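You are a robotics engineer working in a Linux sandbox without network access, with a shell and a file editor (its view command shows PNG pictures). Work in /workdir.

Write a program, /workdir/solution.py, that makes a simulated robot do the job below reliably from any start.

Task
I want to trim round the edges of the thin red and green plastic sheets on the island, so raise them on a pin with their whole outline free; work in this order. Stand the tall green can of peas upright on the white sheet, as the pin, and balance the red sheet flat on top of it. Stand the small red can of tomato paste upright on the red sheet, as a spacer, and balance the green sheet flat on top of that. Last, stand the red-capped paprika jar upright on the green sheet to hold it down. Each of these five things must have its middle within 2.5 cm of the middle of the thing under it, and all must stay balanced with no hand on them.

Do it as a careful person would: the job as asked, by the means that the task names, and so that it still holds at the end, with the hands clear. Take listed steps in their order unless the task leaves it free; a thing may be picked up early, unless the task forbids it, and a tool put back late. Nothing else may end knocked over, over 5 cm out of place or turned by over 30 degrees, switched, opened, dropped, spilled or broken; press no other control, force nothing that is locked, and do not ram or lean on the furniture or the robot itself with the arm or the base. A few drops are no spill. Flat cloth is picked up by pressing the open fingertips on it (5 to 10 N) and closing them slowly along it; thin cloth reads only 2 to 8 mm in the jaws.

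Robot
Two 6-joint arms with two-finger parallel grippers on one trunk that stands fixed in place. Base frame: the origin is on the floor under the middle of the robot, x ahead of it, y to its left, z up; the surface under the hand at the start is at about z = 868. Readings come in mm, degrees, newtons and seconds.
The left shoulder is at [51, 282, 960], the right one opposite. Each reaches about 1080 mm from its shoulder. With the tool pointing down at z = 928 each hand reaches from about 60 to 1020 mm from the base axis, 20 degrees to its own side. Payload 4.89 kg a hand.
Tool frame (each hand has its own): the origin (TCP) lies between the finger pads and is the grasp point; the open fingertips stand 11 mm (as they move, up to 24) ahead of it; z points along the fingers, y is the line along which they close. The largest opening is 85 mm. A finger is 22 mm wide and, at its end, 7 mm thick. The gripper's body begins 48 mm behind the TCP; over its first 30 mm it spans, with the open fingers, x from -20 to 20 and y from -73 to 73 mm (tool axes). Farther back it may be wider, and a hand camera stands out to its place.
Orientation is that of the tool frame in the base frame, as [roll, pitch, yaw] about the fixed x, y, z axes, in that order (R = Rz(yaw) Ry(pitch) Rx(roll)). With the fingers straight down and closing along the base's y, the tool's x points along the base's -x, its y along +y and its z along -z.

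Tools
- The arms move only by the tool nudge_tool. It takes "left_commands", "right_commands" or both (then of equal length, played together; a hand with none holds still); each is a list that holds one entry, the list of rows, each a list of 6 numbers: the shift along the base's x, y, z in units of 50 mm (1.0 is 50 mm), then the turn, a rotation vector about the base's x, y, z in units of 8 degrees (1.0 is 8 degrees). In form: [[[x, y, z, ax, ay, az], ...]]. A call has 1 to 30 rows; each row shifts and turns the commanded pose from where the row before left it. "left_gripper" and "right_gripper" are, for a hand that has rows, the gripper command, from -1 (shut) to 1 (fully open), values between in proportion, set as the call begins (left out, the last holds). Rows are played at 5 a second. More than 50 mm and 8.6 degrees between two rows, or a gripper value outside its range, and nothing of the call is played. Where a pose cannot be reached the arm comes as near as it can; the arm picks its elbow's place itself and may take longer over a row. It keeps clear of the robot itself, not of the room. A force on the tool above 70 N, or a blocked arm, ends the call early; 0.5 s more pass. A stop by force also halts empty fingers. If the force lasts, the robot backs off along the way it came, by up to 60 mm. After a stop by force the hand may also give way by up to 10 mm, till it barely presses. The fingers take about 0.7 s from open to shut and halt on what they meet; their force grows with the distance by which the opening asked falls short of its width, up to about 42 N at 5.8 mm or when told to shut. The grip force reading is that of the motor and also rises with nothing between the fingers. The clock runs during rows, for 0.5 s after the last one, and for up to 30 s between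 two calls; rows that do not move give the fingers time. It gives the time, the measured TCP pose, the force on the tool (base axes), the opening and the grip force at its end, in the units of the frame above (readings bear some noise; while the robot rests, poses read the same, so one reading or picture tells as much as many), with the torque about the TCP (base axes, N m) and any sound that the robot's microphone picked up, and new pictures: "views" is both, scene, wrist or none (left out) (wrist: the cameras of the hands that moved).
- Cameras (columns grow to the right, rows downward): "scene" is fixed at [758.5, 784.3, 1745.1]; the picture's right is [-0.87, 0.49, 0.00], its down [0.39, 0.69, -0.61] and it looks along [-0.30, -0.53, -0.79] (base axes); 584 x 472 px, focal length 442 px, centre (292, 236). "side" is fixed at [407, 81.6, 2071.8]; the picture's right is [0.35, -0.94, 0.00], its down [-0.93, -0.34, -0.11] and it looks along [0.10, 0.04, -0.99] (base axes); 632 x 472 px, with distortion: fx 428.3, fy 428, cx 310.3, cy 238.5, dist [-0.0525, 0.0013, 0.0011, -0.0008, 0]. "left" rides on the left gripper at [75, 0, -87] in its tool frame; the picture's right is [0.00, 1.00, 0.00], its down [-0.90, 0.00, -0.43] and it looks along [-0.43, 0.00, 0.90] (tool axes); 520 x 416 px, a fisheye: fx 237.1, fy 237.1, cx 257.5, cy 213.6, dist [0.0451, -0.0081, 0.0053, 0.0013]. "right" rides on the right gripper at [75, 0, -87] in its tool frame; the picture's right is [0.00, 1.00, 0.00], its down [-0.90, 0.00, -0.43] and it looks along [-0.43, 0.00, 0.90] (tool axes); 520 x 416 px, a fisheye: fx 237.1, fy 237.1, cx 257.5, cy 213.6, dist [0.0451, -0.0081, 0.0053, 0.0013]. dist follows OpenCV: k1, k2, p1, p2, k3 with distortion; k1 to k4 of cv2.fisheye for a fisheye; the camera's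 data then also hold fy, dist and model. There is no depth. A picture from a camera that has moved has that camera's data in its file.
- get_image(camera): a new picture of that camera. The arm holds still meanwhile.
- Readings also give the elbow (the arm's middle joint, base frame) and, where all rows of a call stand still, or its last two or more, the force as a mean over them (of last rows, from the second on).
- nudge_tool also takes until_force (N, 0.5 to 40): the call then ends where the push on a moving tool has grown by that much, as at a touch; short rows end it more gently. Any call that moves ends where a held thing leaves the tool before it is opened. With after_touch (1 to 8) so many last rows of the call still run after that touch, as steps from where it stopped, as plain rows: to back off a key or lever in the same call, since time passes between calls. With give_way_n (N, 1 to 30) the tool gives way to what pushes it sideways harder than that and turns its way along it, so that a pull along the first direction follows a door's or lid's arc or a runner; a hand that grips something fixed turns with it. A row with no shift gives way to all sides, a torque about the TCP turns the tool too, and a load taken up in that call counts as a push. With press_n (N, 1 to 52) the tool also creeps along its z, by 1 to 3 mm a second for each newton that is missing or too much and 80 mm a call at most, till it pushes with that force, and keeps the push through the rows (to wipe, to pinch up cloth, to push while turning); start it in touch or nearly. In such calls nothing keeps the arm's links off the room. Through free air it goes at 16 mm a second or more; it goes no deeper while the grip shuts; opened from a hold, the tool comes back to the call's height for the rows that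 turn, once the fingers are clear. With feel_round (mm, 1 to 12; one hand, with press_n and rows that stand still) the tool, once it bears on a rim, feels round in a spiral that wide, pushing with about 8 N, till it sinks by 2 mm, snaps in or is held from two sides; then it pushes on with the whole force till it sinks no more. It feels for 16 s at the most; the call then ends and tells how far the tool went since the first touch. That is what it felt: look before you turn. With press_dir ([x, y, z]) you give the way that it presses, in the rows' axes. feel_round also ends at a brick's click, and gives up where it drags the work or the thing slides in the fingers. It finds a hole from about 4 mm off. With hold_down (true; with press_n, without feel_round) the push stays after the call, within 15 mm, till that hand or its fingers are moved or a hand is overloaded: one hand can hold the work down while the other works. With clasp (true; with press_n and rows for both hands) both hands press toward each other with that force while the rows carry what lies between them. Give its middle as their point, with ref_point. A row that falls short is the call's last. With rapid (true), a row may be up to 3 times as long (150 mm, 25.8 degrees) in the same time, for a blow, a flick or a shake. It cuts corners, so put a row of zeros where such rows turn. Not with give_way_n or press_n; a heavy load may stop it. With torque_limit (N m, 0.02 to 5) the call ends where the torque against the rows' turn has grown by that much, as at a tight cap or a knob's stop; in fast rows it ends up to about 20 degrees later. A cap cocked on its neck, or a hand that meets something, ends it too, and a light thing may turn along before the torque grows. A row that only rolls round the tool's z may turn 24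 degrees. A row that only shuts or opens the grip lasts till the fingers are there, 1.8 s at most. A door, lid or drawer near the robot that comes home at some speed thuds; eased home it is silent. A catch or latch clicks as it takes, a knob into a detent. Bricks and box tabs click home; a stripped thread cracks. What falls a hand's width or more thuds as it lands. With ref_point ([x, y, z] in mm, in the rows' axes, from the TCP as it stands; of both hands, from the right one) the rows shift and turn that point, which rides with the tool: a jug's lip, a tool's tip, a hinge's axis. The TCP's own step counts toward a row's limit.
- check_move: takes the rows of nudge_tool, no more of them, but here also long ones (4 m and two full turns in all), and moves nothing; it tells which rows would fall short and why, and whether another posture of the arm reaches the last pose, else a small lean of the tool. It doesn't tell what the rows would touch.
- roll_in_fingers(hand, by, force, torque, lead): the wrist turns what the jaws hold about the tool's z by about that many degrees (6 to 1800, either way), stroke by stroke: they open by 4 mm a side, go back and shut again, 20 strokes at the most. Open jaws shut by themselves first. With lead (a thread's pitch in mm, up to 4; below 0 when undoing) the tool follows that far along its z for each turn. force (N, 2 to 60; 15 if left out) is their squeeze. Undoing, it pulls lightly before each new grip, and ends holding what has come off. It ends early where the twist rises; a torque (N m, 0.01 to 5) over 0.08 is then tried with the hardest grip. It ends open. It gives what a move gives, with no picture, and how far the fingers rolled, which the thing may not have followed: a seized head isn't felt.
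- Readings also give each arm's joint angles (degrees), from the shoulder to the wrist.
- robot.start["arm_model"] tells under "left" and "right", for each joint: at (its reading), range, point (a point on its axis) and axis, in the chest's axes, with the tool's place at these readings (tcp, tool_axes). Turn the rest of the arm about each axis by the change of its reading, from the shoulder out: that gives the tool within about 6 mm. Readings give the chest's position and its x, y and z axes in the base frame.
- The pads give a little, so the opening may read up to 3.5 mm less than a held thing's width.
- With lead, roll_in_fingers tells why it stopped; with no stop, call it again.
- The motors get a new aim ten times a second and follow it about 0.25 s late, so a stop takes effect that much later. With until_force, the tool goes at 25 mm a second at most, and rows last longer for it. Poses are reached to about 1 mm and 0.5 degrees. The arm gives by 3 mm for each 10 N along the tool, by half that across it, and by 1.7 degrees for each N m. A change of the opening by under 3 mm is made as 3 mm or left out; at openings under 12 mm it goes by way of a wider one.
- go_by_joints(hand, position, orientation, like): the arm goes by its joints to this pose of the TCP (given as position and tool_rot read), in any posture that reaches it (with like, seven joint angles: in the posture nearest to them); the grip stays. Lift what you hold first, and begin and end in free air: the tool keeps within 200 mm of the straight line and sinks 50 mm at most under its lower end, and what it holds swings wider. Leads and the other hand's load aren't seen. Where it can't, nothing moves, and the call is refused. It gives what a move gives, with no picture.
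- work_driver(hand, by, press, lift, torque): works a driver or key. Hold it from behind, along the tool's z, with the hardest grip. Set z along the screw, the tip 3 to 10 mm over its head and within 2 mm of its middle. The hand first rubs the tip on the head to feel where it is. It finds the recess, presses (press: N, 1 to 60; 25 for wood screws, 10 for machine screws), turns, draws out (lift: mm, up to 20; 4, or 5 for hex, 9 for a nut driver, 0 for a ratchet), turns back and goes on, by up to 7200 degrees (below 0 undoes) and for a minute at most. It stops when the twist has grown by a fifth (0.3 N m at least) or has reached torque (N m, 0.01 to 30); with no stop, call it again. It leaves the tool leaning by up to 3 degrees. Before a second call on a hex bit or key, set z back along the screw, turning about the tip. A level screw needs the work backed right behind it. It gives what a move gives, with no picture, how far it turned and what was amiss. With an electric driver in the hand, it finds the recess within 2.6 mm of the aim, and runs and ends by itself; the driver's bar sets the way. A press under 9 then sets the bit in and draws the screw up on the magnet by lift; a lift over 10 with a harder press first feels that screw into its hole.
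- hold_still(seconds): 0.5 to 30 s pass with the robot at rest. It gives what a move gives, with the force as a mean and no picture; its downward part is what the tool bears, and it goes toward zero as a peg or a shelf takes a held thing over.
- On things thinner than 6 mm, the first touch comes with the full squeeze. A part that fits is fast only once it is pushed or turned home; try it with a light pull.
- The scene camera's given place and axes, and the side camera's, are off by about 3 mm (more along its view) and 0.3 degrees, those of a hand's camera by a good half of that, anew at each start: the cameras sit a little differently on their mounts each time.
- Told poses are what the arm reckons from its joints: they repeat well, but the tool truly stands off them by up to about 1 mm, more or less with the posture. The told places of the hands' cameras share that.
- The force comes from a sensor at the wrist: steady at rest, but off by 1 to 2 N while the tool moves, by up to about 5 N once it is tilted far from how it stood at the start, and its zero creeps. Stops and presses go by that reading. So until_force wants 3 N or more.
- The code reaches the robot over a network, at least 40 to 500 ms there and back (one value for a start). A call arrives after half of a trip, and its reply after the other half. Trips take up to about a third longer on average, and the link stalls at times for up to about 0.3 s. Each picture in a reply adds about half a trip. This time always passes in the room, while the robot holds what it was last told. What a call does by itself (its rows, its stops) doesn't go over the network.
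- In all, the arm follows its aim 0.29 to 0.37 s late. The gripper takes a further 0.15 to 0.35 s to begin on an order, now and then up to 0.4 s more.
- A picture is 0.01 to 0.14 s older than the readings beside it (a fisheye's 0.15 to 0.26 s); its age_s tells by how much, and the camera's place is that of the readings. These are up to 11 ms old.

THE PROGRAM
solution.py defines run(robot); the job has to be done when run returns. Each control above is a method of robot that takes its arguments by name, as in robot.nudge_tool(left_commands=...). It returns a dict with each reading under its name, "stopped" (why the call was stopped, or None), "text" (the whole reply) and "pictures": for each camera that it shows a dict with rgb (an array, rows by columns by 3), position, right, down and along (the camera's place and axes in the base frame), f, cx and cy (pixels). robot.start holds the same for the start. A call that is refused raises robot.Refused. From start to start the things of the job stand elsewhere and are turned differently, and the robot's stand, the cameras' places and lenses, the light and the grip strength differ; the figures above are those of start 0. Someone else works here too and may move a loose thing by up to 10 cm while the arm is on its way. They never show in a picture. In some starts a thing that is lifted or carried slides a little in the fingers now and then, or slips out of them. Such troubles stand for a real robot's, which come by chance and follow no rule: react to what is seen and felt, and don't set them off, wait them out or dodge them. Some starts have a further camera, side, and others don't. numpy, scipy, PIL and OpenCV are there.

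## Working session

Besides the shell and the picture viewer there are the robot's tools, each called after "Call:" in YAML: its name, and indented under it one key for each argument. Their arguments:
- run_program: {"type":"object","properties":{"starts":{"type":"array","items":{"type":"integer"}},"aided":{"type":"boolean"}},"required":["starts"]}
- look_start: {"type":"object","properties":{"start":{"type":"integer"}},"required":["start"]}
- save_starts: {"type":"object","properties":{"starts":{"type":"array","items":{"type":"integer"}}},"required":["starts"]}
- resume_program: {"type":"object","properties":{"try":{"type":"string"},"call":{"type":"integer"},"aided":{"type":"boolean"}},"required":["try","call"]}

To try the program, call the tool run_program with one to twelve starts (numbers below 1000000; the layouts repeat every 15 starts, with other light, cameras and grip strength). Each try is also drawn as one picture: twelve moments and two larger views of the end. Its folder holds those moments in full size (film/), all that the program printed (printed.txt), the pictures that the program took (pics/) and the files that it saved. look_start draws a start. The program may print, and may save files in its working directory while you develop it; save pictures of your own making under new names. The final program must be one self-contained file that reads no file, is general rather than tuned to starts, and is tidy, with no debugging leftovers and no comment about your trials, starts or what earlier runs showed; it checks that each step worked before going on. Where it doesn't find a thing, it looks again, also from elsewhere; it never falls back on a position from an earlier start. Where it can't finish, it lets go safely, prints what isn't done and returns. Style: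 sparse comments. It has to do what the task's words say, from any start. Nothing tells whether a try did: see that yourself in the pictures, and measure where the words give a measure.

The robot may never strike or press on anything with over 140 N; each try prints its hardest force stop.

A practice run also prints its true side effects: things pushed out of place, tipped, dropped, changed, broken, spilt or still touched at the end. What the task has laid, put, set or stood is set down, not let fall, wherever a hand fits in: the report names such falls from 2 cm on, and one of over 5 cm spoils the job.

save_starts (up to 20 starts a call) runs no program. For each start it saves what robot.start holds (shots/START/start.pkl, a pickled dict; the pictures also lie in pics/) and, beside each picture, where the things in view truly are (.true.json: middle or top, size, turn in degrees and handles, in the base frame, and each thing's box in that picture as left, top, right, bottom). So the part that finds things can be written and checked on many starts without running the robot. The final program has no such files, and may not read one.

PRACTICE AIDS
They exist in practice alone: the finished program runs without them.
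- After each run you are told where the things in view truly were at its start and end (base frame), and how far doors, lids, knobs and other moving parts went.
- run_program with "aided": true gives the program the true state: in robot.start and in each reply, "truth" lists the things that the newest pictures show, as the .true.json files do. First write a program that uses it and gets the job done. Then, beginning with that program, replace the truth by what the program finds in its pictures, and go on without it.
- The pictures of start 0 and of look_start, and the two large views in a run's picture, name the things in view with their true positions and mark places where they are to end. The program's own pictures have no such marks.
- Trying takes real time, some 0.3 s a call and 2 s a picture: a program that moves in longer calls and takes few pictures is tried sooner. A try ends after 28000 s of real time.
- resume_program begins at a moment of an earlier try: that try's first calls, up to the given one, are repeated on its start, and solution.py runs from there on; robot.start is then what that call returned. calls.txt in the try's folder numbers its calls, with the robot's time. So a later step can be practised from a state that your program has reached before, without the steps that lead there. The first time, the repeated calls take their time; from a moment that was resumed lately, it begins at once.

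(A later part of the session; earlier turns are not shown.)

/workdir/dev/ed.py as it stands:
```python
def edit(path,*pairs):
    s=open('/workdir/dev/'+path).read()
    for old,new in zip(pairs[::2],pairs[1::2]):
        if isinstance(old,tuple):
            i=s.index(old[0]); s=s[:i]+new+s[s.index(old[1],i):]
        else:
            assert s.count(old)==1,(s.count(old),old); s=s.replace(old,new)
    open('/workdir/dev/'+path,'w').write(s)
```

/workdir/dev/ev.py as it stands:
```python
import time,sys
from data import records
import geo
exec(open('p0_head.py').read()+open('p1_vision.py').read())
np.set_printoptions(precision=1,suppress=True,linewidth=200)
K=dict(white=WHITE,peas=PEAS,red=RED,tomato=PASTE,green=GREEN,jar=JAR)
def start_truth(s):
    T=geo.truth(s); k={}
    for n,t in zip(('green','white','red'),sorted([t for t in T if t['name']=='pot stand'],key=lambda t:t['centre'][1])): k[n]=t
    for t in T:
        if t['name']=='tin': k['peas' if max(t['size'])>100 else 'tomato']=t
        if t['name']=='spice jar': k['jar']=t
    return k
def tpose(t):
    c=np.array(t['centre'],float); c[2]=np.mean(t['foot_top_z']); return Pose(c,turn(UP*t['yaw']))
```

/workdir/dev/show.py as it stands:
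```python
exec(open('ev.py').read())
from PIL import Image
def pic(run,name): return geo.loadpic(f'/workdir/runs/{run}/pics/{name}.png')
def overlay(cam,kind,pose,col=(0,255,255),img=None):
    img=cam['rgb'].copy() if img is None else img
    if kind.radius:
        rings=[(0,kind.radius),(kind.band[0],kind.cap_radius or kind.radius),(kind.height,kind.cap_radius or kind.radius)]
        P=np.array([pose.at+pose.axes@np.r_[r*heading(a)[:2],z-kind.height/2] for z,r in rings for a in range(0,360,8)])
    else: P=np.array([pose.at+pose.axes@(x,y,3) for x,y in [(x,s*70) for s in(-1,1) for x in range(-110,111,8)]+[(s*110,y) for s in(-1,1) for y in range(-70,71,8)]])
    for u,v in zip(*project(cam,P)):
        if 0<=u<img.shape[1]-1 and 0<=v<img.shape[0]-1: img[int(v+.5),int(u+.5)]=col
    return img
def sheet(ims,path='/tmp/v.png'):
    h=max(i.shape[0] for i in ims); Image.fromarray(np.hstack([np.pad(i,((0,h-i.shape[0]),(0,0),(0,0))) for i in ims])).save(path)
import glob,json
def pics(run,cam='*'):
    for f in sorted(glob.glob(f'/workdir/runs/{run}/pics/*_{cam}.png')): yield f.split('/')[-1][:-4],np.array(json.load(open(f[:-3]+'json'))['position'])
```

Call:
run_program:
  starts: [0,5,13]
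  aided: true

```text
start 0: the program ran to its end; ended at 653 s after 351 calls; force stops 0; side effects: none; picture: runs/009_start0/film.png
truly, at the start (base frame, mm): tin middle [570.0, 147.0, 922.0], turned -92.0 degrees; pot stand middle [631.0, -4.0, 871.0], turned 178.0 degrees; pot stand middle [592.0, 293.0, 871.0], turned 0.0 degrees; tin middle [576.0, 604.0, 903.0], turned -178.0 degrees; pot stand middle [648.0, -208.0, 871.0], turned 0.0 degrees; spice jar middle [617.0, -509.0, 915.0], turned -92.0 degrees
truly, at the end (base frame, mm): tin middle [632.0, -6.0, 928.0], turned -62.0 degrees; pot stand middle [631.0, -4.0, 871.0], turned 178.0 degrees; pot stand middle [632.0, -6.0, 985.0], turned 1.0 degrees; tin middle [634.0, -7.0, 1023.0], turned -180.0 degrees; pot stand middle [633.0, -7.0, 1061.0], turned 0.0 degrees; spice jar middle [635.0, -7.0, 1111.0], turned -96.0 degrees
truly, parts that move: linen chest top drawer slides from 0 (shut) to 224 (open) mm: -0 at the start, -0 to -0 on the way, -0 at the end; tool chest top drawer slides from 0 (shut) to 224 (open) mm: 0 at the start, 0 to 0 on the way, 0 at the end; tool chest third drawer slides from 0 (shut) to 224 (open) mm: 0 at the start, 0 to 0 on the way, 0 at the end; bowl cupboard left door turns from 0 (shut) to 105 (open) degrees: 0 at the start, 0 to 0 on the way, 0 at the end; bowl cupboard right door turns from 0 (shut) to 105 (open) degrees: 0 at the start, 0 to 0 on the way, 0 at the end
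laid paprika jar [ 604. -520.  892.] 39
laid can of tomato paste [604.  560.  894.5] 172
laid can of peas [604.  440.  904.5] 155
clock 652.6 calls 351

start 5: the program crashed; ended at 88 s after 47 calls; force stops 0; side effects: paprika spice tipped; tomato paste tin tipped; picture: runs/009_start5/film.png
truly, at the start (base frame, mm): tin middle [685.0, 239.0, 922.0], turned 107.0 degrees; pot stand middle [561.0, -120.0, 871.0], turned 161.0 degrees; pot stand middle [510.0, 130.0, 871.0], turned 0.0 degrees; tin middle [445.0, 390.0, 903.0], turned 121.0 degrees; pot stand middle [559.0, -370.0, 871.0], turned 0.0 degrees; spice jar middle [495.0, -637.0, 915.0], turned 36.0 degrees; walnut middle [764.0, 141.0, 883.0], turned 12.0 degrees; walnut middle [767.0, 89.0, 886.0], turned 4.0 degrees; walnut middle [810.0, 131.0, 886.0], turned 6.0 degrees; nut dish middle [810.0, 110.0, 880.0], turned 0.0 degrees; walnut middle [815.0, 81.0, 884.0], turned 4.0 degrees; walnut middle [845.0, 122.0, 884.0], turned -12.0 degrees; ball of mince middle [794.0, -280.0, 895.0], turned -96.0 degrees; walnut middle [853.0, 89.0, 886.0], turned 3.0 degrees; orange half middle [769.0, 479.0, 889.0], turned 20.0 degrees; ball of mince middle [816.0, -333.0, 895.0], turned 82.0 degrees
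truly, at the end (base frame, mm): tin middle [685.0, 239.0, 922.0], turned 107.0 degrees; pot stand middle [561.0, -120.0, 871.0], turned 161.0 degrees; pot stand middle [510.0, 130.0, 871.0], turned 0.0 degrees; tin middle [502.0, 399.0, 895.0], turned 95.0 degrees; pot stand middle [559.0, -370.0, 871.0], turned 0.0 degrees; spice jar middle [498.0, -560.0, 892.0], turned -44.0 degrees; orange half middle [769.0, 479.0, 889.0], turned 20.0 degrees; orange half middle [769.0, 561.0, 889.0], turned 48.0 degrees; tool chest top drawer middle [546.0, 690.0, 731.0], slid to 0.0 (shut 0.0, open 224.0); small tray middle [810.0, 520.0, 874.0], turned 0.0 degrees; orange half middle [851.0, 479.0, 889.0], turned 32.0 degrees; walnut middle [764.0, 141.0, 883.0], turned 12.0 degrees; rolling pin middle [484.0, 780.0, 894.0], turned 90.0 degrees; orange half middle [851.0, 561.0, 889.0], turned 81.0 degrees; walnut middle [767.0, 89.0, 886.0], turned 4.0 degrees; walnut middle [810.0, 131.0, 886.0], turned 6.0 degrees
truly, parts that move: linen chest top drawer slides from 0 (shut) to 224 (open) mm: -0 at the start, -0 to -0 on the way, -0 at the end; tool chest top drawer slides from 0 (shut) to 224 (open) mm: 0 at the start, 0 to 0 on the way, 0 at the end
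laid paprika jar [ 498. -560.  892.] 46
laid can of tomato paste [498.  400.  894.5] 185
Traceback (most recent call last):
  File "solution.py", line 1055, in run
    _run(_Spy(robot)); print('clock', _state['clock'], 'calls', _state['calls'])
    ~~~~^^^^^^^^^^^^^
  File "solution.py", line 1094, in _run
    _prelude(robot); _job_run(robot)
    ~~~~~~~~^^^^^^^
  File "solution.py", line 1065, in _prelude
    job.find(kind); up = job.things[kind]
    ~~~~~~~~^^^^^^
  File "solution.py", line 824, in find
    raise Setback(f"the {kind.name} was not found")
<run_path>.Setback: the can of peas was not found

start 13: the program ran to its end; ended at 607 s after 379 calls; force stops 0; side effects: none; picture: runs/009_start13/film.png
truly, at the start (base frame, mm): tin middle [660.0, 150.0, 922.0], turned 0.0 degrees; pot stand middle [511.0, -195.0, 871.0], turned 149.0 degrees; pot stand middle [532.0, 273.0, 871.0], turned 0.0 degrees; tin middle [612.0, 598.0, 903.0], turned -130.0 degrees; pot stand middle [525.0, -428.0, 871.0], turned 0.0 degrees; spice jar middle [682.0, -364.0, 915.0], turned 96.0 degrees; walnut middle [764.0, 241.0, 883.0], turned 12.0 degrees; walnut middle [767.0, 189.0, 886.0], turned 4.0 degrees
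truly, at the end (base frame, mm): pot stand middle [511.0, -195.0, 871.0], turned 150.0 degrees; pot stand middle [509.0, -195.0, 985.0], turned -45.0 degrees; tin middle [512.0, -196.0, 1023.0], turned -135.0 degrees; pot stand middle [512.0, -196.0, 1061.0], turned 0.0 degrees; spice jar middle [513.0, -195.0, 1111.0], turned 103.0 degrees
truly, parts that move: dial scale needle turns from -15 (shut) to 310 (open) degrees: 0.1 at the start, 0.1 to 0.1 on the way, 0.1 at the end; nut cracker lever turns from 0 (shut) to 62 (open) degrees: -0 at the start, -0 to -0 on the way, -0 at the end; bowl cupboard right door turns from 0 (shut) to 105 (open) degrees: 0 at the start, 0 to 0 on the way, 0 at the end
laid paprika jar [ 496. -560.  892.] 23
laid can of tomato paste [596.  560.  894.5] 351
laid can of peas [596.  120.  904.5] 50
Setback: stopped in row 3 (left hand): the held thing left the tool; the commanded pose is now the measured o
clock 607.2 calls 379
```

```bash
cd /workdir/runs; f(){ sed 's/can of //; s/the force on the tool //; s/ sheet//; s/stopped in //; s/changed by as much.*/touch/' | cut -c1-125; }; head -7 009_start5/log.txt | f; tail -n 14 009_start5/log.txt | f
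```

```text
[0 t0]    search white 4 868 [ 557.4 -118.7  871. ] 160 q 0.90
[0 t0]    search red 4 868 [508.4 131.  871. ] 180 q 0.93
[0 t0]    search green 4 868 [ 556.5 -370.9  871. ] -0 q 0.83
[0 t0]    search peas 4 868 [680.2 235.8 922. ] 0 q 0.67
[0 t0]    search paprika jar 4 868 [ 491.5 -633.   915.5] 0 q 0.84
[0 t0]    search tomato paste 4 868 [447.3 396.3 903. ] 0 q 0.48
[0 t0]    search tomato paste 4 lying [481.6 221.4 894.5] 103 q 0.42
[38 t68]    fit tomato paste [446.9 387.7 903. ] d [ 4.  -2.7  0. ] yaw 0 tilt 0 q 0.79
[46 t86]    stop right [485.0, 399.1, 900.3] [-1.6, -0.2, -2.5] 52.7 row 12 (right hand): touch
[47 t88] SETBACK no safe way was found
[47 t88] SETBACK no safe way was found
[47 t88] SETBACK no safe way was found
[47 t88] SETBACK no safe way was found
[47 t88] SETBACK no safe way was found
[47 t88] SETBACK no safe way was found
[47 t88] SETBACK no safe way was found
[47 t88] SETBACK no safe way was found
[47 t88] SETBACK no safe way was found
[47 t88] SETBACK no safe way was found
[47 t88] SETBACK no safe way was found
[47 t88] SETBACK the peas was not found
```

```bash
cd /workdir/dev && cat p0_head.py p2_arm.py
```

```text
"""Stack peas, red sheet, tomato paste, green sheet and paprika on the white sheet.

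Lengths are in mm and angles in degrees, in the robot's base frame.
"""
from collections import Counter
from contextlib import suppress
from copy import copy
from dataclasses import dataclass
from itertools import islice, product

import cv2
import numpy as np
from scipy.spatial.transform import Rotation

TABLE = 868.0
UP = np.array([0.0, 0.0, 1.0])
AREA = ((330.0, 960.0), (-820.0, 820.0))
SHEET_HALF = np.array([110.0, 70.0, 3.0])


@dataclass(frozen=True)
class Kind:
    """A sheet (no radius), or a can or jar with a coloured band or cap."""
    name: str
    colour: str
    height: float = 6.0
    radius: float = 0.0
    band: tuple = ()
    cap_radius: float = 0.0
    grip_depth: float = 0.0


WHITE = Kind("white sheet", "white")
PEAS = Kind("can of peas", "green", 108.0, 36.5, (55.0, 104.0), grip_depth=22.0)
RED = Kind("red sheet", "red")
PASTE = Kind("can of tomato paste", "red", 70.0, 26.5, (54.0, 66.0), grip_depth=22.0)
GREEN = Kind("green sheet", "green")
JAR = Kind("paprika jar", "red", 95.0, 24.0, (78.0, 95.0), 19.5, grip_depth=30.0)
STACK = (WHITE, PEAS, RED, PASTE, GREEN, JAR)


def unit(v):
    return v / (np.linalg.norm(v, axis=-1, keepdims=True) + 1e-9)


def turn(vector):
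    return Rotation.from_rotvec(vector, degrees=True).as_matrix()


def turn_between(start, end):
    return Rotation.from_matrix(end @ start.T).as_rotvec(degrees=True)


def heading(degrees):
    return turn(UP * degrees)[:, 0]


def bearing(v):
    return np.degrees(np.arctan2(v[1], v[0]))


@dataclass
class Pose:
    at: np.ndarray
    axes: np.ndarray

    def __matmul__(self, other):
        return Pose(self.at + self.axes @ other.at, self.axes @ other.axes)

    def inverse(self):
        return Pose(-self.axes.T @ self.at, self.axes.T)

    def shifted(self, by):
        return Pose(self.at + by, self.axes)

    def raised_to(self, z):
        return self.shifted(UP * (z - self.at[2]))

    def toward(self, other, part):
        return Pose(self.at + part * (other.at - self.at),
                    turn(part * turn_between(self.axes, other.axes)) @ self.axes)

    def gap_to(self, other):
        """Distance and angle to another pose."""
        return np.linalg.norm(other.at - self.at), np.linalg.norm(turn_between(self.axes, other.axes))

    @property
    def tilt(self):
        return np.degrees(np.arccos(np.clip(self.axes[2, 2], -1, 1)))



# ---------------------------------------------------------------- moving

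UPPER_ARM, FOREARM, WRIST_OFFSET, WRIST_LINK, HAND = 425.0, 392.0, 134.0, 100.0, 242.0
JOINT_LOW = np.array([-168, -93, 2, -64, 8, -172])
JOINT_HIGH = np.array([168, 110, 168, 271, 146, 172])
OPEN, SHEET_GAP = 85.0, 40.0


class Setback(Exception):
    """A step did not go as it should."""


def pointing(azimuth, lean):
    """Tool axes with the fingers down but leant toward the azimuth, and the camera behind them."""
    return turn(UP * azimuth) @ turn([0, -lean, 0]) @ np.diag([-1.0, 1, -1])


def backed(pose, distance, aside=0):
    """The tool drawn back along its fingers, and aside toward its camera."""
    return pose.shifted(pose.axes @ (aside, 0, -distance))


def sweep(way):
    """Positions and axes at short intervals along a list of poses."""
    at, axes = [way[0].at[None]], [way[0].axes[None]]
    for a, b in zip(way, way[1:]):
        distance, angle = a.gap_to(b)
        part = np.linspace(0, 1, 2 + int(max(distance / 14, angle / 3)))[1:, None]
        at.append(a.at + part * (b.at - a.at))
        axes.append(turn(part * turn_between(a.axes, b.axes)) @ a.axes)
    return np.concatenate(at), np.concatenate(axes)


def carried(balls, at, axes):
    """Balls (x, y, z, radius) that are fixed in a frame, for each pose of that frame."""
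    centres = at[:, None] + balls[:, :3] @ axes.transpose(0, 2, 1)
    return np.dstack([centres, np.broadcast_to(balls[:, 3], centres.shape[:2])])


def hand_balls(opening):
    finger = ((3, 10, 9), (6, -8, 11), (12, -32, 15), (9, -60, 21))
    return np.array([(0, s * (opening / 2 + out), z, r) for s in (-1, 1) for out, z, r in finger]
                    + [(0, 0, -70, 22), (0, 0, -105, 40), (0, 0, -150, 44), (0, 0, -195, 45),
                       (75, 0, -97, 26), (45, 0, -120, 26)])


def thing_balls(kind, pose):
    if kind.radius:
        heights = np.linspace(-1, 1, 5) * (kind.height / 2 - 5)
        balls = [(*((kind.radius - 5) * heading(a)[:2]), z, 5) for a in range(0, 360, 45) for z in heights]
    else:
        balls = list(product(np.linspace(-107, 107, 10), np.linspace(-67, 67, 7), [0], [3]))
    return carried(np.array(balls), pose.at[None], pose.axes[None])[0]


def gap_to_box(balls, pose, half):
    """Room between balls and a box or, given two half sizes, a cylinder."""
    local = np.abs((balls[..., :3] - pose.at) @ pose.axes)
    if len(half) == 2:
        local = np.stack([np.hypot(local[..., 0], local[..., 1]), local[..., 2]], -1)
    out = local - half
    return np.linalg.norm(np.maximum(out, 0), axis=-1) + np.minimum(out.max(-1), 0) - balls[..., 3]


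def gap_to_thing(balls, kind, pose):
    return gap_to_box(balls, pose, (kind.radius, kind.height / 2) if kind.radius else SHEET_HALF)


def gap_to_balls(balls, others):
    a, b = balls[:, :, None], others[..., None, :, :]
    return (np.linalg.norm(a[..., :3] - b[..., :3], axis=-1) - a[..., 3] - b[..., 3]).min(-1)


class Arm:
    """One arm: its geometry, its latest readings and its moves.

    The hand points down in the usual posture; with the wrist flipped it can lie level with the table.
    """

    def __init__(self, robot, side):
        self.robot, self.side = robot, side
        self.inward = 1 if side == "right" else -1
        self.mirror = np.array([1.0, self.inward, 1.0])
        self.base = np.add(robot.start["arm_model"][side]["point"][0], robot.start["chest position"])
        self.parking = Pose(self.mirror * (320, -280, 1330), pointing(0, 0))
        self.home = {False: self.parking, True: Pose(self.mirror * (400, -100, 1210), self.level(54))}
        self.read(robot.start)

    def level(self, angle):
        """Tool axes with one finger above the other, pointing inward by the angle."""
        return pointing(angle * self.inward, 90) @ turn(UP * 90 * self.inward)

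    def read(self, reply):
        axes = Rotation.from_euler("xyz", reply[self.side + "_tool_rot"], degrees=True).as_matrix()
        self.pose = Pose(np.array(reply[self.side + "_position"], float), axes)
        self.opening = reply[self.side + "_gripper_width"]
        self.flipped = reply[self.side + "_joint angles"][5] < 0
        self.stopped = reply["stopped"]

    def posture(self, at, axes, flipped):
        """Joint angles, room to their limits and balls round the links, for each pose of the tool."""
        tool_x, tool_z = axes[:, :, 0] * self.mirror, axes[:, :, 2] * self.mirror
        wrist = (at - self.base) * self.mirror - HAND * tool_z
        out = np.hypot(wrist[:, 0], wrist[:, 1])
        swing = np.arctan2(wrist[:, 1], wrist[:, 0]) - np.arcsin(np.minimum(WRIST_OFFSET / out, 1))
        ahead = np.column_stack([np.cos(swing), np.sin(swing), 0 * swing])
        across = np.cross(UP, ahead)
        bend = np.arccos(np.clip((tool_z * across).sum(1), -1, 1))
        link = unit(np.cross(tool_z, across)) * (-1 if flipped else 1)
        end = wrist - WRIST_LINK * link - WRIST_OFFSET * across
        span = np.linalg.norm(end, axis=1)
        elbow = np.arccos(np.clip((span ** 2 - UPPER_ARM ** 2 - FOREARM ** 2) / (2 * UPPER_ARM * FOREARM), -1, 1))
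        shoulder = (np.arctan2((end * ahead).sum(1), end[:, 2])
                    - np.arctan2(FOREARM * np.sin(elbow), UPPER_ARM + FOREARM * np.cos(elbow)))
        pitch = (shoulder + elbow + np.arctan2(link[:, 2], (link * ahead).sum(1)) + 1.33) % (2 * np.pi) - 1.33
        roll = np.arctan2((np.cross(tool_x, link) * tool_z).sum(1), -(link * tool_x).sum(1))
        joints = np.degrees(np.column_stack([swing, shoulder, elbow, pitch, bend, roll]))
        room = np.min([2 * np.minimum(joints - JOINT_LOW, JOINT_HIGH - joints).min(1),
                       UPPER_ARM + FOREARM - 4 - span, span - 125, out - WRIST_OFFSET - 12], 0)
        knee = UPPER_ARM * (np.sin(shoulder)[:, None] * ahead + np.cos(shoulder)[:, None] * UP)
        links = ([(0 * end, 66), (0 * end - 90 * UP, 70), (138 * across, 66)]
                 + [(138 * across + t * knee, 50) for t in (0.25, 0.5, 0.75, 1)]
                 + [(knee + t * (end - knee), 48) for t in (0, 0.25, 0.5, 0.75)]
                 + [(end, 52), (wrist - WRIST_LINK * link, 52), (wrist, 52)])
        balls = np.stack([np.column_stack([self.base + p * self.mirror, np.full(len(p), r)]) for p, r in links], 1)
        return joints, room, balls

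    def body(self, way, flipped=False):
        """Balls round all that the arm and hand fill on a way."""
        at, axes = (values[::-3] for values in sweep(way))
        return np.hstack([self.posture(at, axes, flipped)[2], carried(hand_balls(OPEN), at, axes)]).reshape(-1, 4)

    def nudge(self, rows, **options):
        self.read(self.robot.nudge_tool(**{self.side + "_commands": [rows]}, **options))

    def rows_to(self, goal, step):
        shift, swing = goal.at - self.pose.at, turn_between(self.pose.axes, goal.axes)
        count = 1 + int(max(np.linalg.norm(shift) / step, np.linalg.norm(swing) / min(7, step / 2)))
        return [(np.r_[shift / 50, swing / 8] / count).tolist()] * count

    def feel(self, goal, step, force):
        """Move straight toward the goal; True if something was touched on the way."""
        self.nudge(self.rows_to(goal, step)[:30], until_force=force)
        return bool(self.stopped)

    def move(self, goal, step=40):
        rows = self.rows_to(goal, step)
        for first in range(0, len(rows), 30):
            self.nudge(rows[first:first + 30])
            if self.stopped:
                raise Setback(self.stopped)
        if max(self.pose.gap_to(goal)) > 2.5:
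            self.nudge(self.rows_to(goal, 15)[:30])
        if self.stopped or max(self.pose.gap_to(goal)) > 7:
            raise Setback(self.stopped or f"the {self.side} arm fell short")

    def grip(self, opening):
        self.nudge([[0] * 6] * 5, **{self.side + "_gripper": 2 * opening / OPEN - 1})

    def open(self):
        self.grip(SHEET_GAP if self.flipped else OPEN)

    def flip(self):
        goal = self.home[not self.flipped]
        like = self.posture(goal.at[None], goal.axes[None], not self.flipped)[0][0]
        like[4] *= 1 if self.flipped else -1
        self.read(self.robot.go_by_joints(
            hand=self.side, position=goal.at.tolist(), like=np.insert(like, 2, 0).tolist(),
            orientation=Rotation.from_matrix(goal.axes).as_euler("xyz", degrees=True).tolist()))
        if self.stopped or max(self.pose.gap_to(goal)) > 7:
            raise Setback(self.stopped or f"the {self.side} wrist did not flip")
        self.open()
```

```bash
cd /workdir/dev && cat p3_job.py
```

```text
# ---------------------------------------------------------------- planning

AZIMUTHS = (0, -30, 30, -60, 60, -90, 90)
HOVER, ABOVE = 92.0, 25.0
INSIDE_EDGE = 35.0
SELF_MARGIN = 24.0


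@dataclass
class Plan:
    """How a thing that rests at start is taken and brought to the spot; the rest are tool poses."""
    arm: Arm
    start: Pose
    spot: np.ndarray
    ready: Pose
    grasp: Pose
    way: list


def first(options, *arguments, needs=(15, 8, 2)):
    """The first option that keeps ample room, or else one that keeps less."""
    for need in needs:
        for option in options(*arguments, need):
            return option
    raise Setback("no safe way was found")


def uprighted(axes):
    normal = np.cross(axes[:, 2], UP)
    return turn(unit(normal) * np.degrees(np.arctan2(np.linalg.norm(normal), axes[2, 2]))) @ axes


def squared(pose):
    """The same sheet with its long axis pointing away from the robot."""
    return pose if pose.axes[0, 0] >= 0 else Pose(pose.at, pose.axes * (-1, -1, 1))


class Planner:
    """Finds ways for the arms among the things that are known."""

    def __init__(self, arms, things, edge):
        self.arms, self.things, self.edge = arms, things, edge
        self.island = Pose(np.array([edge + 1000, 0, 0]), np.eye(3)), np.array([1000, 3000, TABLE])
        self.trunk = Pose(np.array([30.0, 0, 0]), np.eye(3)), np.array([150, 550, 800])

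    def other(self, arm):
        return self.arms[arm is self.arms[0]]

    def nearest(self, point):
        return sorted(self.arms, key=lambda arm: np.linalg.norm(arm.base - point))

    def gaps(self, balls, skip):
        return [gap_to_thing(balls, kind, pose) for kind, pose in self.things.items() if kind is not skip]

    def room(self, arm, way, skip=None, load=None, flipped=False, others=None):
        """Room to the joints' limits and to all obstacles at each point of a way.

        The other arm counts as parked unless its balls are given.
        """
        at, axes = sweep(way)
        _, room, links = arm.posture(at, axes, flipped)
        if room.min() < -40:
            return room
        if others is None:
            others = self.other(arm).body([self.other(arm).parking])
        hand = carried(hand_balls(SHEET_GAP if flipped else OPEN), at, axes)
        whole = np.hstack([links[:, 2:], hand])
        gaps = self.gaps(whole, skip) + [
            gap_to_box(whole, *self.island), gap_to_box(whole, *self.trunk),
            gap_to_balls(whole, others) - SELF_MARGIN, gap_to_balls(hand, links[:, :11]) - SELF_MARGIN,
            gap_to_balls(links[:, 11:], links[:, :5]) - SELF_MARGIN]
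        if load is not None:
            load = carried(load, at, axes)
            gaps += [gap + 5 for gap in self.gaps(load, skip) + [gap_to_box(load, *self.island)]]
        return np.minimum(room, np.hstack(gaps).min(1))

    def fits(self, need, *arguments, **options):
        return self.room(*arguments, **options).min() >= need

    def routes(self, arm, start, goal, flipped, others, need):
        """Ways for an empty hand that cross the table above any loose can."""
        for via, back, z in product(([], [arm.home[flipped]]), (0, 70), (1020, 1100, 1180, 1250)):
            ends = [backed(start, back), backed(goal, back)]
            up, over = (end.raised_to(max(z, end.at[2])) for end in ends)
            way = [start, ends[0], up, *via, over, ends[1], goal]
            room = self.room(arm, way, flipped=flipped, others=others)
            if room.min() >= min(need, room[0] - 1, room[-1] - 1):
                yield way

    def exits(self, arm, pose, kind, flipped, need):
        """Poses to which open fingers can be drawn off the thing between them."""
        if flipped:
            ends = [pose.shifted(turn(UP * yaw) @ pose.axes[:, 2] * -85) for yaw in (0, -20, 20, -40, 40, -60, 60)]
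        else:
            ends = [backed(pose, distance) for distance in (HOVER, 65)]
        for end in ends:
            room = self.room(arm, [pose, end], skip=kind, flipped=flipped)
            if room.min() >= min(need, room[0] - 1) and room[-1] >= need and any(
                    self.routes(arm, end, arm.home[flipped], flipped, None, need)):
                yield end

    def vantages(self, arms, point, distance, skip, others, need):
        """Arms and tool poses that give a free sight of a point."""
        sight = np.array([(*p, 5) for p in np.linspace((75, 0, -87), (-20, 0, distance), 16)[:-2]])
        for lean, azimuth, arm in product((0, 20, 40), AZIMUTHS, arms):
            pose = backed(Pose(point, pointing(azimuth, lean)), distance, 20)
            lines = carried(sight, pose.at[None], pose.axes[None])
            if self.fits(need, arm, [pose], others=others) and all(g.min() > 0 for g in self.gaps(lines, skip)):
                yield arm, pose

    def free_spots(self, kind):
        """Places for standing a fallen can up on the bare front of the island, nearest first."""
        z, near = TABLE + kind.height / 2, self.things[kind].at
        spots = grid(self.edge + np.array([100.0, 150, 200]), np.arange(-560.0, 561, 40), z).reshape(-1, 3)
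        spots = [spot for spot in spots
                 if all(gap.min() > 25 for gap in self.gaps(thing_balls(kind, Pose(spot, np.eye(3))), kind))]
        return sorted(spots, key=lambda spot: np.linalg.norm(spot - near))[:12]

    def can_grasps(self, kind):
        """A standing can is taken near its top; a lying one aslant, so that it can be turned up."""
        pose = self.things[kind]
        at = pose.at + pose.axes[:, 2] * (kind.height / 2 - kind.grip_depth)
        if pose.tilt < 45:
            return [Pose(at, pointing(azimuth, lean)) for lean, azimuth in product((0, 20, 40, 60), AZIMUTHS)]
        top = bearing(pose.axes[:, 2])
        return [Pose(at + 6 * UP, axes) for lean in (45, 55, 35, 25)
                for axes in (pointing(top, -lean), pointing(top + 180, lean))]

    def can_ways(self, kind, grasp, over, spot):
        """A can travels low over the table, and rises only beside the stack."""
        outward = unit((grasp.at - self.things[WHITE].at) * (1, 1, 0))
        for out, height in product((0, 80), (60, 130, 220)):
            z = max(grasp.at[2] + ABOVE, TABLE + height + kind.height - kind.grip_depth)
            way = [grasp.shifted(UP * 20), grasp.shifted(UP * 20 + out * outward)] if out else []
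            way.append(grasp.shifted(out * outward).raised_to(z))
            if over.at[2] < z + 10:
                yield way + [over.raised_to(z), over]
                continue
            for radius in (175, 230):
                asides = [radius * heading(a) for a in range(0, 360, 15)]
                asides = [aside for aside in asides if 80 < spot[0] + aside[0] - self.edge < 260]
                for aside in sorted(asides, key=lambda aside: np.linalg.norm(spot + aside - grasp.at))[:7]:
                    yield way + [over.shifted(aside).raised_to(z), over.shifted(aside), over]

    def can_plans(self, kind, spots, need):
        start = self.things[kind]
        for grasp, arm in product(self.can_grasps(kind), self.nearest(start.at)):
            ready = backed(grasp, HOVER, 20)
            if not self.fits(need, arm, [ready, backed(grasp, 60), grasp], skip=kind):
                continue
            in_can = start.inverse() @ grasp
            load = thing_balls(kind, in_can.inverse())
            for spot, yaw in product(spots, AZIMUTHS + (-120, 120, -150, 150)):
                place = Pose(spot, turn(UP * yaw) @ uprighted(start.axes)) @ in_can
                if not self.fits(need, arm, [place.shifted(UP * ABOVE), place, backed(place, HOVER)], skip=kind):
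                    continue
                for way in self.can_ways(kind, grasp, place.shifted(UP * ABOVE), spot):
                    if self.fits(need, arm, [grasp.shifted(UP * 20)] + way, skip=kind, load=load):
                        yield Plan(arm, start, spot, ready, grasp, way)

    def drags(self, kind, goal, need):
        """Arms and first and last tool poses for sliding a sheet with the open fingertips."""
        pose = self.things[kind]
        slide = carried(thing_balls(kind, Pose(np.zeros(3), np.eye(3))), *sweep([pose, goal]))
        if any(gap.min() < min(4, gap[0].min() - 1) for gap in self.gaps(slide, kind)):
            return
        for azimuth, arm in product((0, -90, 90), self.nearest(pose.at)):
            on_sheet = Pose(np.array([35.0, 0, 14]), pointing(azimuth, 0))
            press, end = pose @ on_sheet, goal @ on_sheet
            way = [press.shifted(UP * 140), press.shifted(UP * 20), end.shifted(UP * 20), end.shifted(UP * 140)]
            if self.fits(need, arm, way, skip=kind):
                yield arm, press, end

    def sheet_starts(self, kind, need):
        """Poses in which a sheet's near end is free to be taken by its faces."""
        pose = self.things[kind]
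        overhangs = abs(pose.at[0] - self.edge - INSIDE_EDGE) < 7 and abs(bearing(pose.axes[:, 0])) < 8
        if overhangs or pose.at[2] > TABLE + 50:
            yield pose
        if pose.at[2] < TABLE + 50:
            for aside in (0, -30, 30, -60, 60, -100, 100, -150, 150):
                goal = Pose(np.array([self.edge + INSIDE_EDGE, pose.at[1] + aside, TABLE + 3]), np.eye(3))
                if any(self.drags(kind, goal, need)):
                    yield goal

    def sheet_plans(self, kind, spot, need):
        """A level hand takes a corner, rises clear of the island's edge, and only then moves in."""
        for start, arm, angle in product(self.sheet_starts(kind, need), self.nearest(spot), (42, 54, 30, 66)):
            in_sheet = Pose(np.array([-82.0, -55 * arm.inward, 0]), arm.level(angle))
            grasp = start @ in_sheet
            ready, home = backed(grasp, 65), arm.home[True]
            if not (self.fits(need, arm, [ready.raised_to(1020), ready, grasp], skip=kind, flipped=True)
                    and any(self.routes(arm, home, ready, True, None, need))):
                continue
            load = thing_balls(kind, in_sheet.inverse())
            for yaw in (0, -15, 15, -30, 30, -45, 45):
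                place = Pose(spot, turn(UP * yaw)) @ in_sheet
                over = place.shifted(UP * ABOVE)
                way = [grasp.raised_to(over.at[2]), over]
                if (self.fits(need, arm, [grasp.shifted(UP * 20)] + way, skip=kind, load=load, flipped=True)
                        and self.fits(need, arm, [over, place], skip=kind, flipped=True)
                        and any(self.exits(arm, place, kind, True, need))):
                    yield Plan(arm, start, spot, ready, grasp, way)


# ---------------------------------------------------------------- the job

SEEN = 0.3
OFF_CENTRE = 14.0
LOOKOUTS = ((560, 300), (560, -300), (600, 0), (560, 600), (560, -600), (780, 330), (780, -330))
SETBACKS_PER_STEP = 8


def around(pose, reach=130):
    return [(middle - reach, middle + reach) for middle in pose.at[:2]]


class Job:
    def __init__(self, robot):
        self.robot = robot
        self.arms = [Arm(robot, side) for side in ("left", "right")]
        pictures = robot.start["pictures"]
        self.casts = {name: worktop_colour(camera) for name, camera in pictures.items()}
        views = [View(camera, self.casts[name]) for name, camera in pictures.items()]
        self.things = {}
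        self.planner = Planner(self.arms, self.things, island_edge(views))
        self.built = 1
        self.lookouts = list(LOOKOUTS)
        for kind in sorted(STACK, key=lambda kind: -kind.height if kind.radius else -np.inf):
            self.search_for(kind, views)

    def go(self, arm, goal, flipped=False):
        """Take an empty hand to a pose."""
        other = self.planner.other(arm)
        if arm.flipped != flipped:
            self.park(other)
            self.go(arm, arm.home[arm.flipped], arm.flipped)
            arm.flip()
        if max(arm.pose.gap_to(goal)) > 2:
            others = other.body([other.pose], other.flipped)
            for stop in first(self.planner.routes, arm, arm.pose, goal, flipped, others, needs=(30, 15, 8, 2)):
                if max(arm.pose.gap_to(stop)) > 2:
                    arm.move(stop)

    def park(self, arm):
        self.go(arm, arm.parking)

    def picture(self, name):
        return View(self.robot.get_image(camera=name)["pictures"][name], self.casts[name])

    def look(self, arm):
        """A picture from a hand, taken once the arms have come to rest."""
        reply = self.robot.hold_still(seconds=0.5)
        for each in self.arms:
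            each.read(reply)
        return self.picture(arm.side)

    def overviews(self):
        return [self.picture(name) for name in self.casts if name not in ("left", "right")]

    def look_at(self, point, distance, skip=None, choice=0):
        """A picture of a point from the first, or a later, of the poses that show it."""
        arms = self.planner.nearest(point)
        arm, pose = first(lambda need: islice(self.planner.vantages(arms, point, distance, skip, None, need),
                                              choice, None))
        self.park(self.planner.other(arm))
        self.go(arm, pose)
        return self.look(arm)

    def close_up(self, kind, choice=0):
        pose = self.things[kind]
        if pose.tilt > 45:
            return self.look_at(pose.at, 150, kind, choice)
        return self.look_at(pose.at + UP * kind.height / 2, 70 if kind.radius else 220, kind, choice)

    def search_for(self, kind, views, area=AREA):
        """Note where the views show a thing: on the table, or else on the stack or fallen over."""
        self.things.pop(kind, None)
        alike = [thing_balls(other, pose)[:, :3] for other, pose in self.things.items() if other.colour == kind.colour]
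        bare = [view.without(kind.colour, alike) for view in views]
        found = [search(kind, bare, TABLE, area=area)]
        if found[0][1] < 0.55:
            top = STACK[self.built - 1]
            if self.built > 1 and top in self.things and kind is STACK[self.built]:
                found.append(search(kind, views, self.rest_on(top)[2], area=around(self.things[top], 80)))
            if kind.radius:
                found.append(search(kind, bare, TABLE, toppled=True, area=area))
        pose, quality = max(found, key=lambda result: result[1])
        if quality > SEEN:
            foot = np.array([*pose.at[:2], TABLE + 3, 0])
            if pose.at[2] < TABLE + 60 and any(gap < 0 for gap in self.planner.gaps(foot, kind)):
                pose, _ = fit(kind, views, pose.shifted(UP * WHITE.height), freedom(x=3, y=3))
            self.things[kind] = pose if kind.radius else squared(pose)

    def refit(self, kind, view):
        """Refine a known pose; gives how far it changed, or infinity if the thing is not there."""
        known = self.things[kind]
        turns = not kind.radius or known.tilt > 45
        pose, quality = fit(kind, [view], known, freedom(x=7, y=7, yaw=4 * turns))
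        if kind is WHITE:
            elsewhere = search(kind, [view], TABLE, area=around(known))
            pose, quality = elsewhere if elsewhere[1] > quality + 0.1 else (pose, quality)
        if quality < SEEN:
            return np.inf
        self.things[kind] = pose
        return np.linalg.norm(pose.at - known.at)

    def find(self, kind):
        """Look at a loose thing from near by until it is seen at rest."""
        lookouts = list(self.lookouts)
        for _ in range(20):
            known = self.things.get(kind)
            try:
                if known:
                    self.search_for(kind, [self.close_up(kind)], around(known))
                elif lookouts:
                    view = self.look_at(np.array([*lookouts.pop(0), TABLE + 40]), 260)
                    self.search_for(kind, [view, *self.overviews()])
            except Setback:
                self.things.pop(kind, None)
            if known and kind in self.things and np.linalg.norm(self.things[kind].at - known.at) < 4:
                return
        raise Setback(f"the {kind.name} was not found")

    def rest_on(self, base, kind=None):
        """The middle of the base's top, or of a thing that rests there."""
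        return self.things[base].at + UP * (base.height + (kind.height if kind else 0)) / 2

    def confirm(self, kind, view, slack=10):
        if self.refit(kind, view) > slack:
            raise Setback(f"the {kind.name} has moved")

    def check_grip(self, arm, kind):
        width = 2 * kind.radius or kind.height
        if not 0.7 * width < arm.opening < width + 4:
            raise Setback(f"the {kind.name} is not in the fingers")

    def in_hand(self, kind, plan, view, expected):
        """The pose of a held thing, which may have slid in the fingers, and whether it was seen."""
        if kind.radius:
            free = freedom(x=4, y=2, z=5, pitch=9 * (plan.start.tilt > 45), axes=plan.arm.pose.axes)
        else:
            free = freedom(x=10, y=10, yaw=7)
        pose, quality = fit(kind, [view], expected, free)
        return (pose, True) if quality > 0.45 else (expected, False)

    def transfer(self, kind, base, plan, watcher):
        """Take a thing that lies between the fingers along the way, and set it down."""
        arm, spot = plan.arm, plan.spot
        trail, hold = [arm.pose], arm.pose.inverse() @ self.things[kind]
        arm.grip(0)
        self.check_grip(arm, kind)
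        del self.things[kind]
        try:
            sag = 0
            for stop in plan.way:
                arm.move(stop.shifted(UP * sag), 25)
                trail.append(arm.pose)
                view = self.look(watcher)
                self.check_grip(arm, kind)
                held, seen = self.in_hand(kind, plan, view, arm.pose @ hold)
                sag = max(0, (arm.pose @ hold).at[2] - held.at[2])
            if not seen and not kind.radius:
                raise Setback(f"the {kind.name} sits badly in the fingers")
            if base:
                if kind.radius:
                    self.refit(base, view)
                spot = self.rest_on(base, kind)
            rest = Pose(spot, uprighted(held.axes) if held.tilt > 5 else held.axes)
            self.lower(arm, rest @ held.inverse() @ arm.pose)
            self.check_grip(arm, kind)
            self.things[kind] = rest
        except Setback:
            self.put_back(arm, kind, trail)
            self.lookouts = [arm.pose.at[:2], *LOOKOUTS]
            raise

    def lower(self, arm, rest):
        """Lower what a hand holds until it is felt to rest, as it should with the tool at that pose."""
        arm.move(rest.raised_to(max(arm.pose.at[2], rest.at[2] + 15)), 10)
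        for _ in range(2):
            if not arm.feel(rest.shifted(-25 * UP), 2, 3.5):
                raise Setback("no support was felt")
            if arm.pose.at[2] < rest.at[2] + 6:
                return

    def put_back(self, arm, kind, trail):
        with suppress(Setback):
            self.look(arm)
            self.check_grip(arm, kind)
            for stop in trail[:0:-1]:
                arm.move(stop, 25)
            arm.feel(trail[0].shifted(UP * 30), 10, 5)
            self.lower(arm, trail[0])

    def let_go(self, arm, kind):
        """Open the fingers and draw them off what lies between them."""
        arm.open()
        for _ in range(3):
            with suppress(Setback):
                return arm.move(first(self.planner.exits, arm, arm.pose, kind, arm.flipped), 15)

    def pick_and_place(self, kind, base, plan, watcher):
        arm = plan.arm
        grasp = self.things[kind] @ plan.start.inverse() @ plan.grasp
        try:
            arm.move(backed(grasp, 60), 20)
            if arm.feel(grasp, 5, 6):
                raise Setback(f"the hand met something on its way to the {kind.name}")
            if kind.radius:
                self.confirm(kind, self.look(arm), 8)
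            self.transfer(kind, base, plan, watcher)
        finally:
            self.let_go(arm, kind)

    def move_can(self, kind, base, spots):
        plan = first(self.planner.can_plans, kind, spots)
        self.park(self.planner.other(plan.arm))
        self.go(plan.arm, plan.ready)
        self.confirm(kind, self.look(plan.arm))
        self.pick_and_place(kind, base, plan, plan.arm)

    def stand_can(self, kind, base):
        self.find(kind)
        if self.things[kind].tilt > 45:
            self.move_can(kind, None, self.planner.free_spots(kind))
            self.find(kind)
        if self.things[kind].tilt > 45:
            raise Setback(f"the {kind.name} still lies on its side")
        self.move_can(kind, base, [self.rest_on(base, kind)])

    def drag(self, kind, goal):
        arm, press, end = first(self.planner.drags, kind, goal)
        self.park(self.planner.other(arm))
        self.go(arm, press.shifted(UP * 100))
        self.confirm(kind, self.look(arm), 12)
        try:
            arm.move(press.shifted(UP * 12), 25)
            if not arm.feel(press.shifted(UP * -10), 2, 4):
                raise Setback(f"the {kind.name} was not felt")
            rows = arm.rows_to(end.raised_to(arm.pose.at[2]), 8)
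            for index in range(0, len(rows), 27):
                arm.nudge([[0] * 6] * 3 + rows[index:index + 27], press_n=10)
                if arm.stopped:
                    raise Setback(arm.stopped)
        finally:
            arm.move(arm.pose.shifted(UP * 50), 20)
        self.things[kind] = goal

    def lay_sheet(self, kind, base):
        for _ in range(4):
            self.find(kind)
            plan = first(self.planner.sheet_plans, kind, self.rest_on(base, kind))
            if plan.start is self.things[kind]:
                break
            self.drag(kind, plan.start)
        else:
            raise Setback(f"the {kind.name} would not slide to the edge")
        arm, watcher = plan.arm, self.planner.other(plan.arm)
        filled = arm.body([plan.ready, plan.grasp, *plan.way, backed(plan.way[-1], 85)], True)
        _, vantage = first(self.planner.vantages, [watcher], self.rest_on(base), 220, None, filled)
        self.park(watcher)
        self.go(arm, plan.ready, flipped=True)
        self.go(watcher, vantage)
        view = self.look(watcher)
        if plan.start.at[2] < TABLE + 50:
            self.confirm(base, view)
        seen, quality = fit(kind, [view, *self.overviews()], plan.start, freedom(x=10, y=10, yaw=4))
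        if quality < SEEN or np.linalg.norm(seen.at - plan.start.at) > 20:
            raise Setback(f"the {kind.name} has moved")
        self.pick_and_place(kind, base, plan, watcher)

    def review(self):
        """Take off the count what has left the stack or is not centred on it."""
        while self.built > 1:
            base, kind = STACK[self.built - 2:self.built]
            for choice in (0, 2):
                view = self.close_up(kind, choice)
                if self.refit(kind, view) < np.inf:
                    if kind.radius:
                        self.refit(base, view)
                    self.built -= np.linalg.norm(self.things[kind].at - self.rest_on(base, kind)) > OFF_CENTRE
                    return
            del self.things[kind]
            self.built -= 1

    def work(self):
        tries = Counter()
        while max(tries.values(), default=0) <= SETBACKS_PER_STEP:
            try:
                self.review()
                if self.built == len(STACK):
                    return
                base, kind = STACK[self.built - 1:self.built + 1]
                if base is WHITE:
                    self.find(WHITE)
                (self.stand_can if kind.radius else self.lay_sheet)(kind, base)
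                self.built += 1
            except (Setback, self.robot.Refused) as why:
                print("Setback:", str(why)[:100])
            tries[self.built] += 1

    def finish(self):
        for arm in sorted(self.arms, key=lambda arm: arm.flipped):
            with suppress(Setback, self.robot.Refused):
                self.park(arm)
        for base, kind in zip(STACK[self.built - 1:], STACK[self.built:]):
            print(f"Not done: the {kind.name} is not on the {base.name}.")


def run(robot):
    job = Job(robot)
    job.work()
    job.finish()
```

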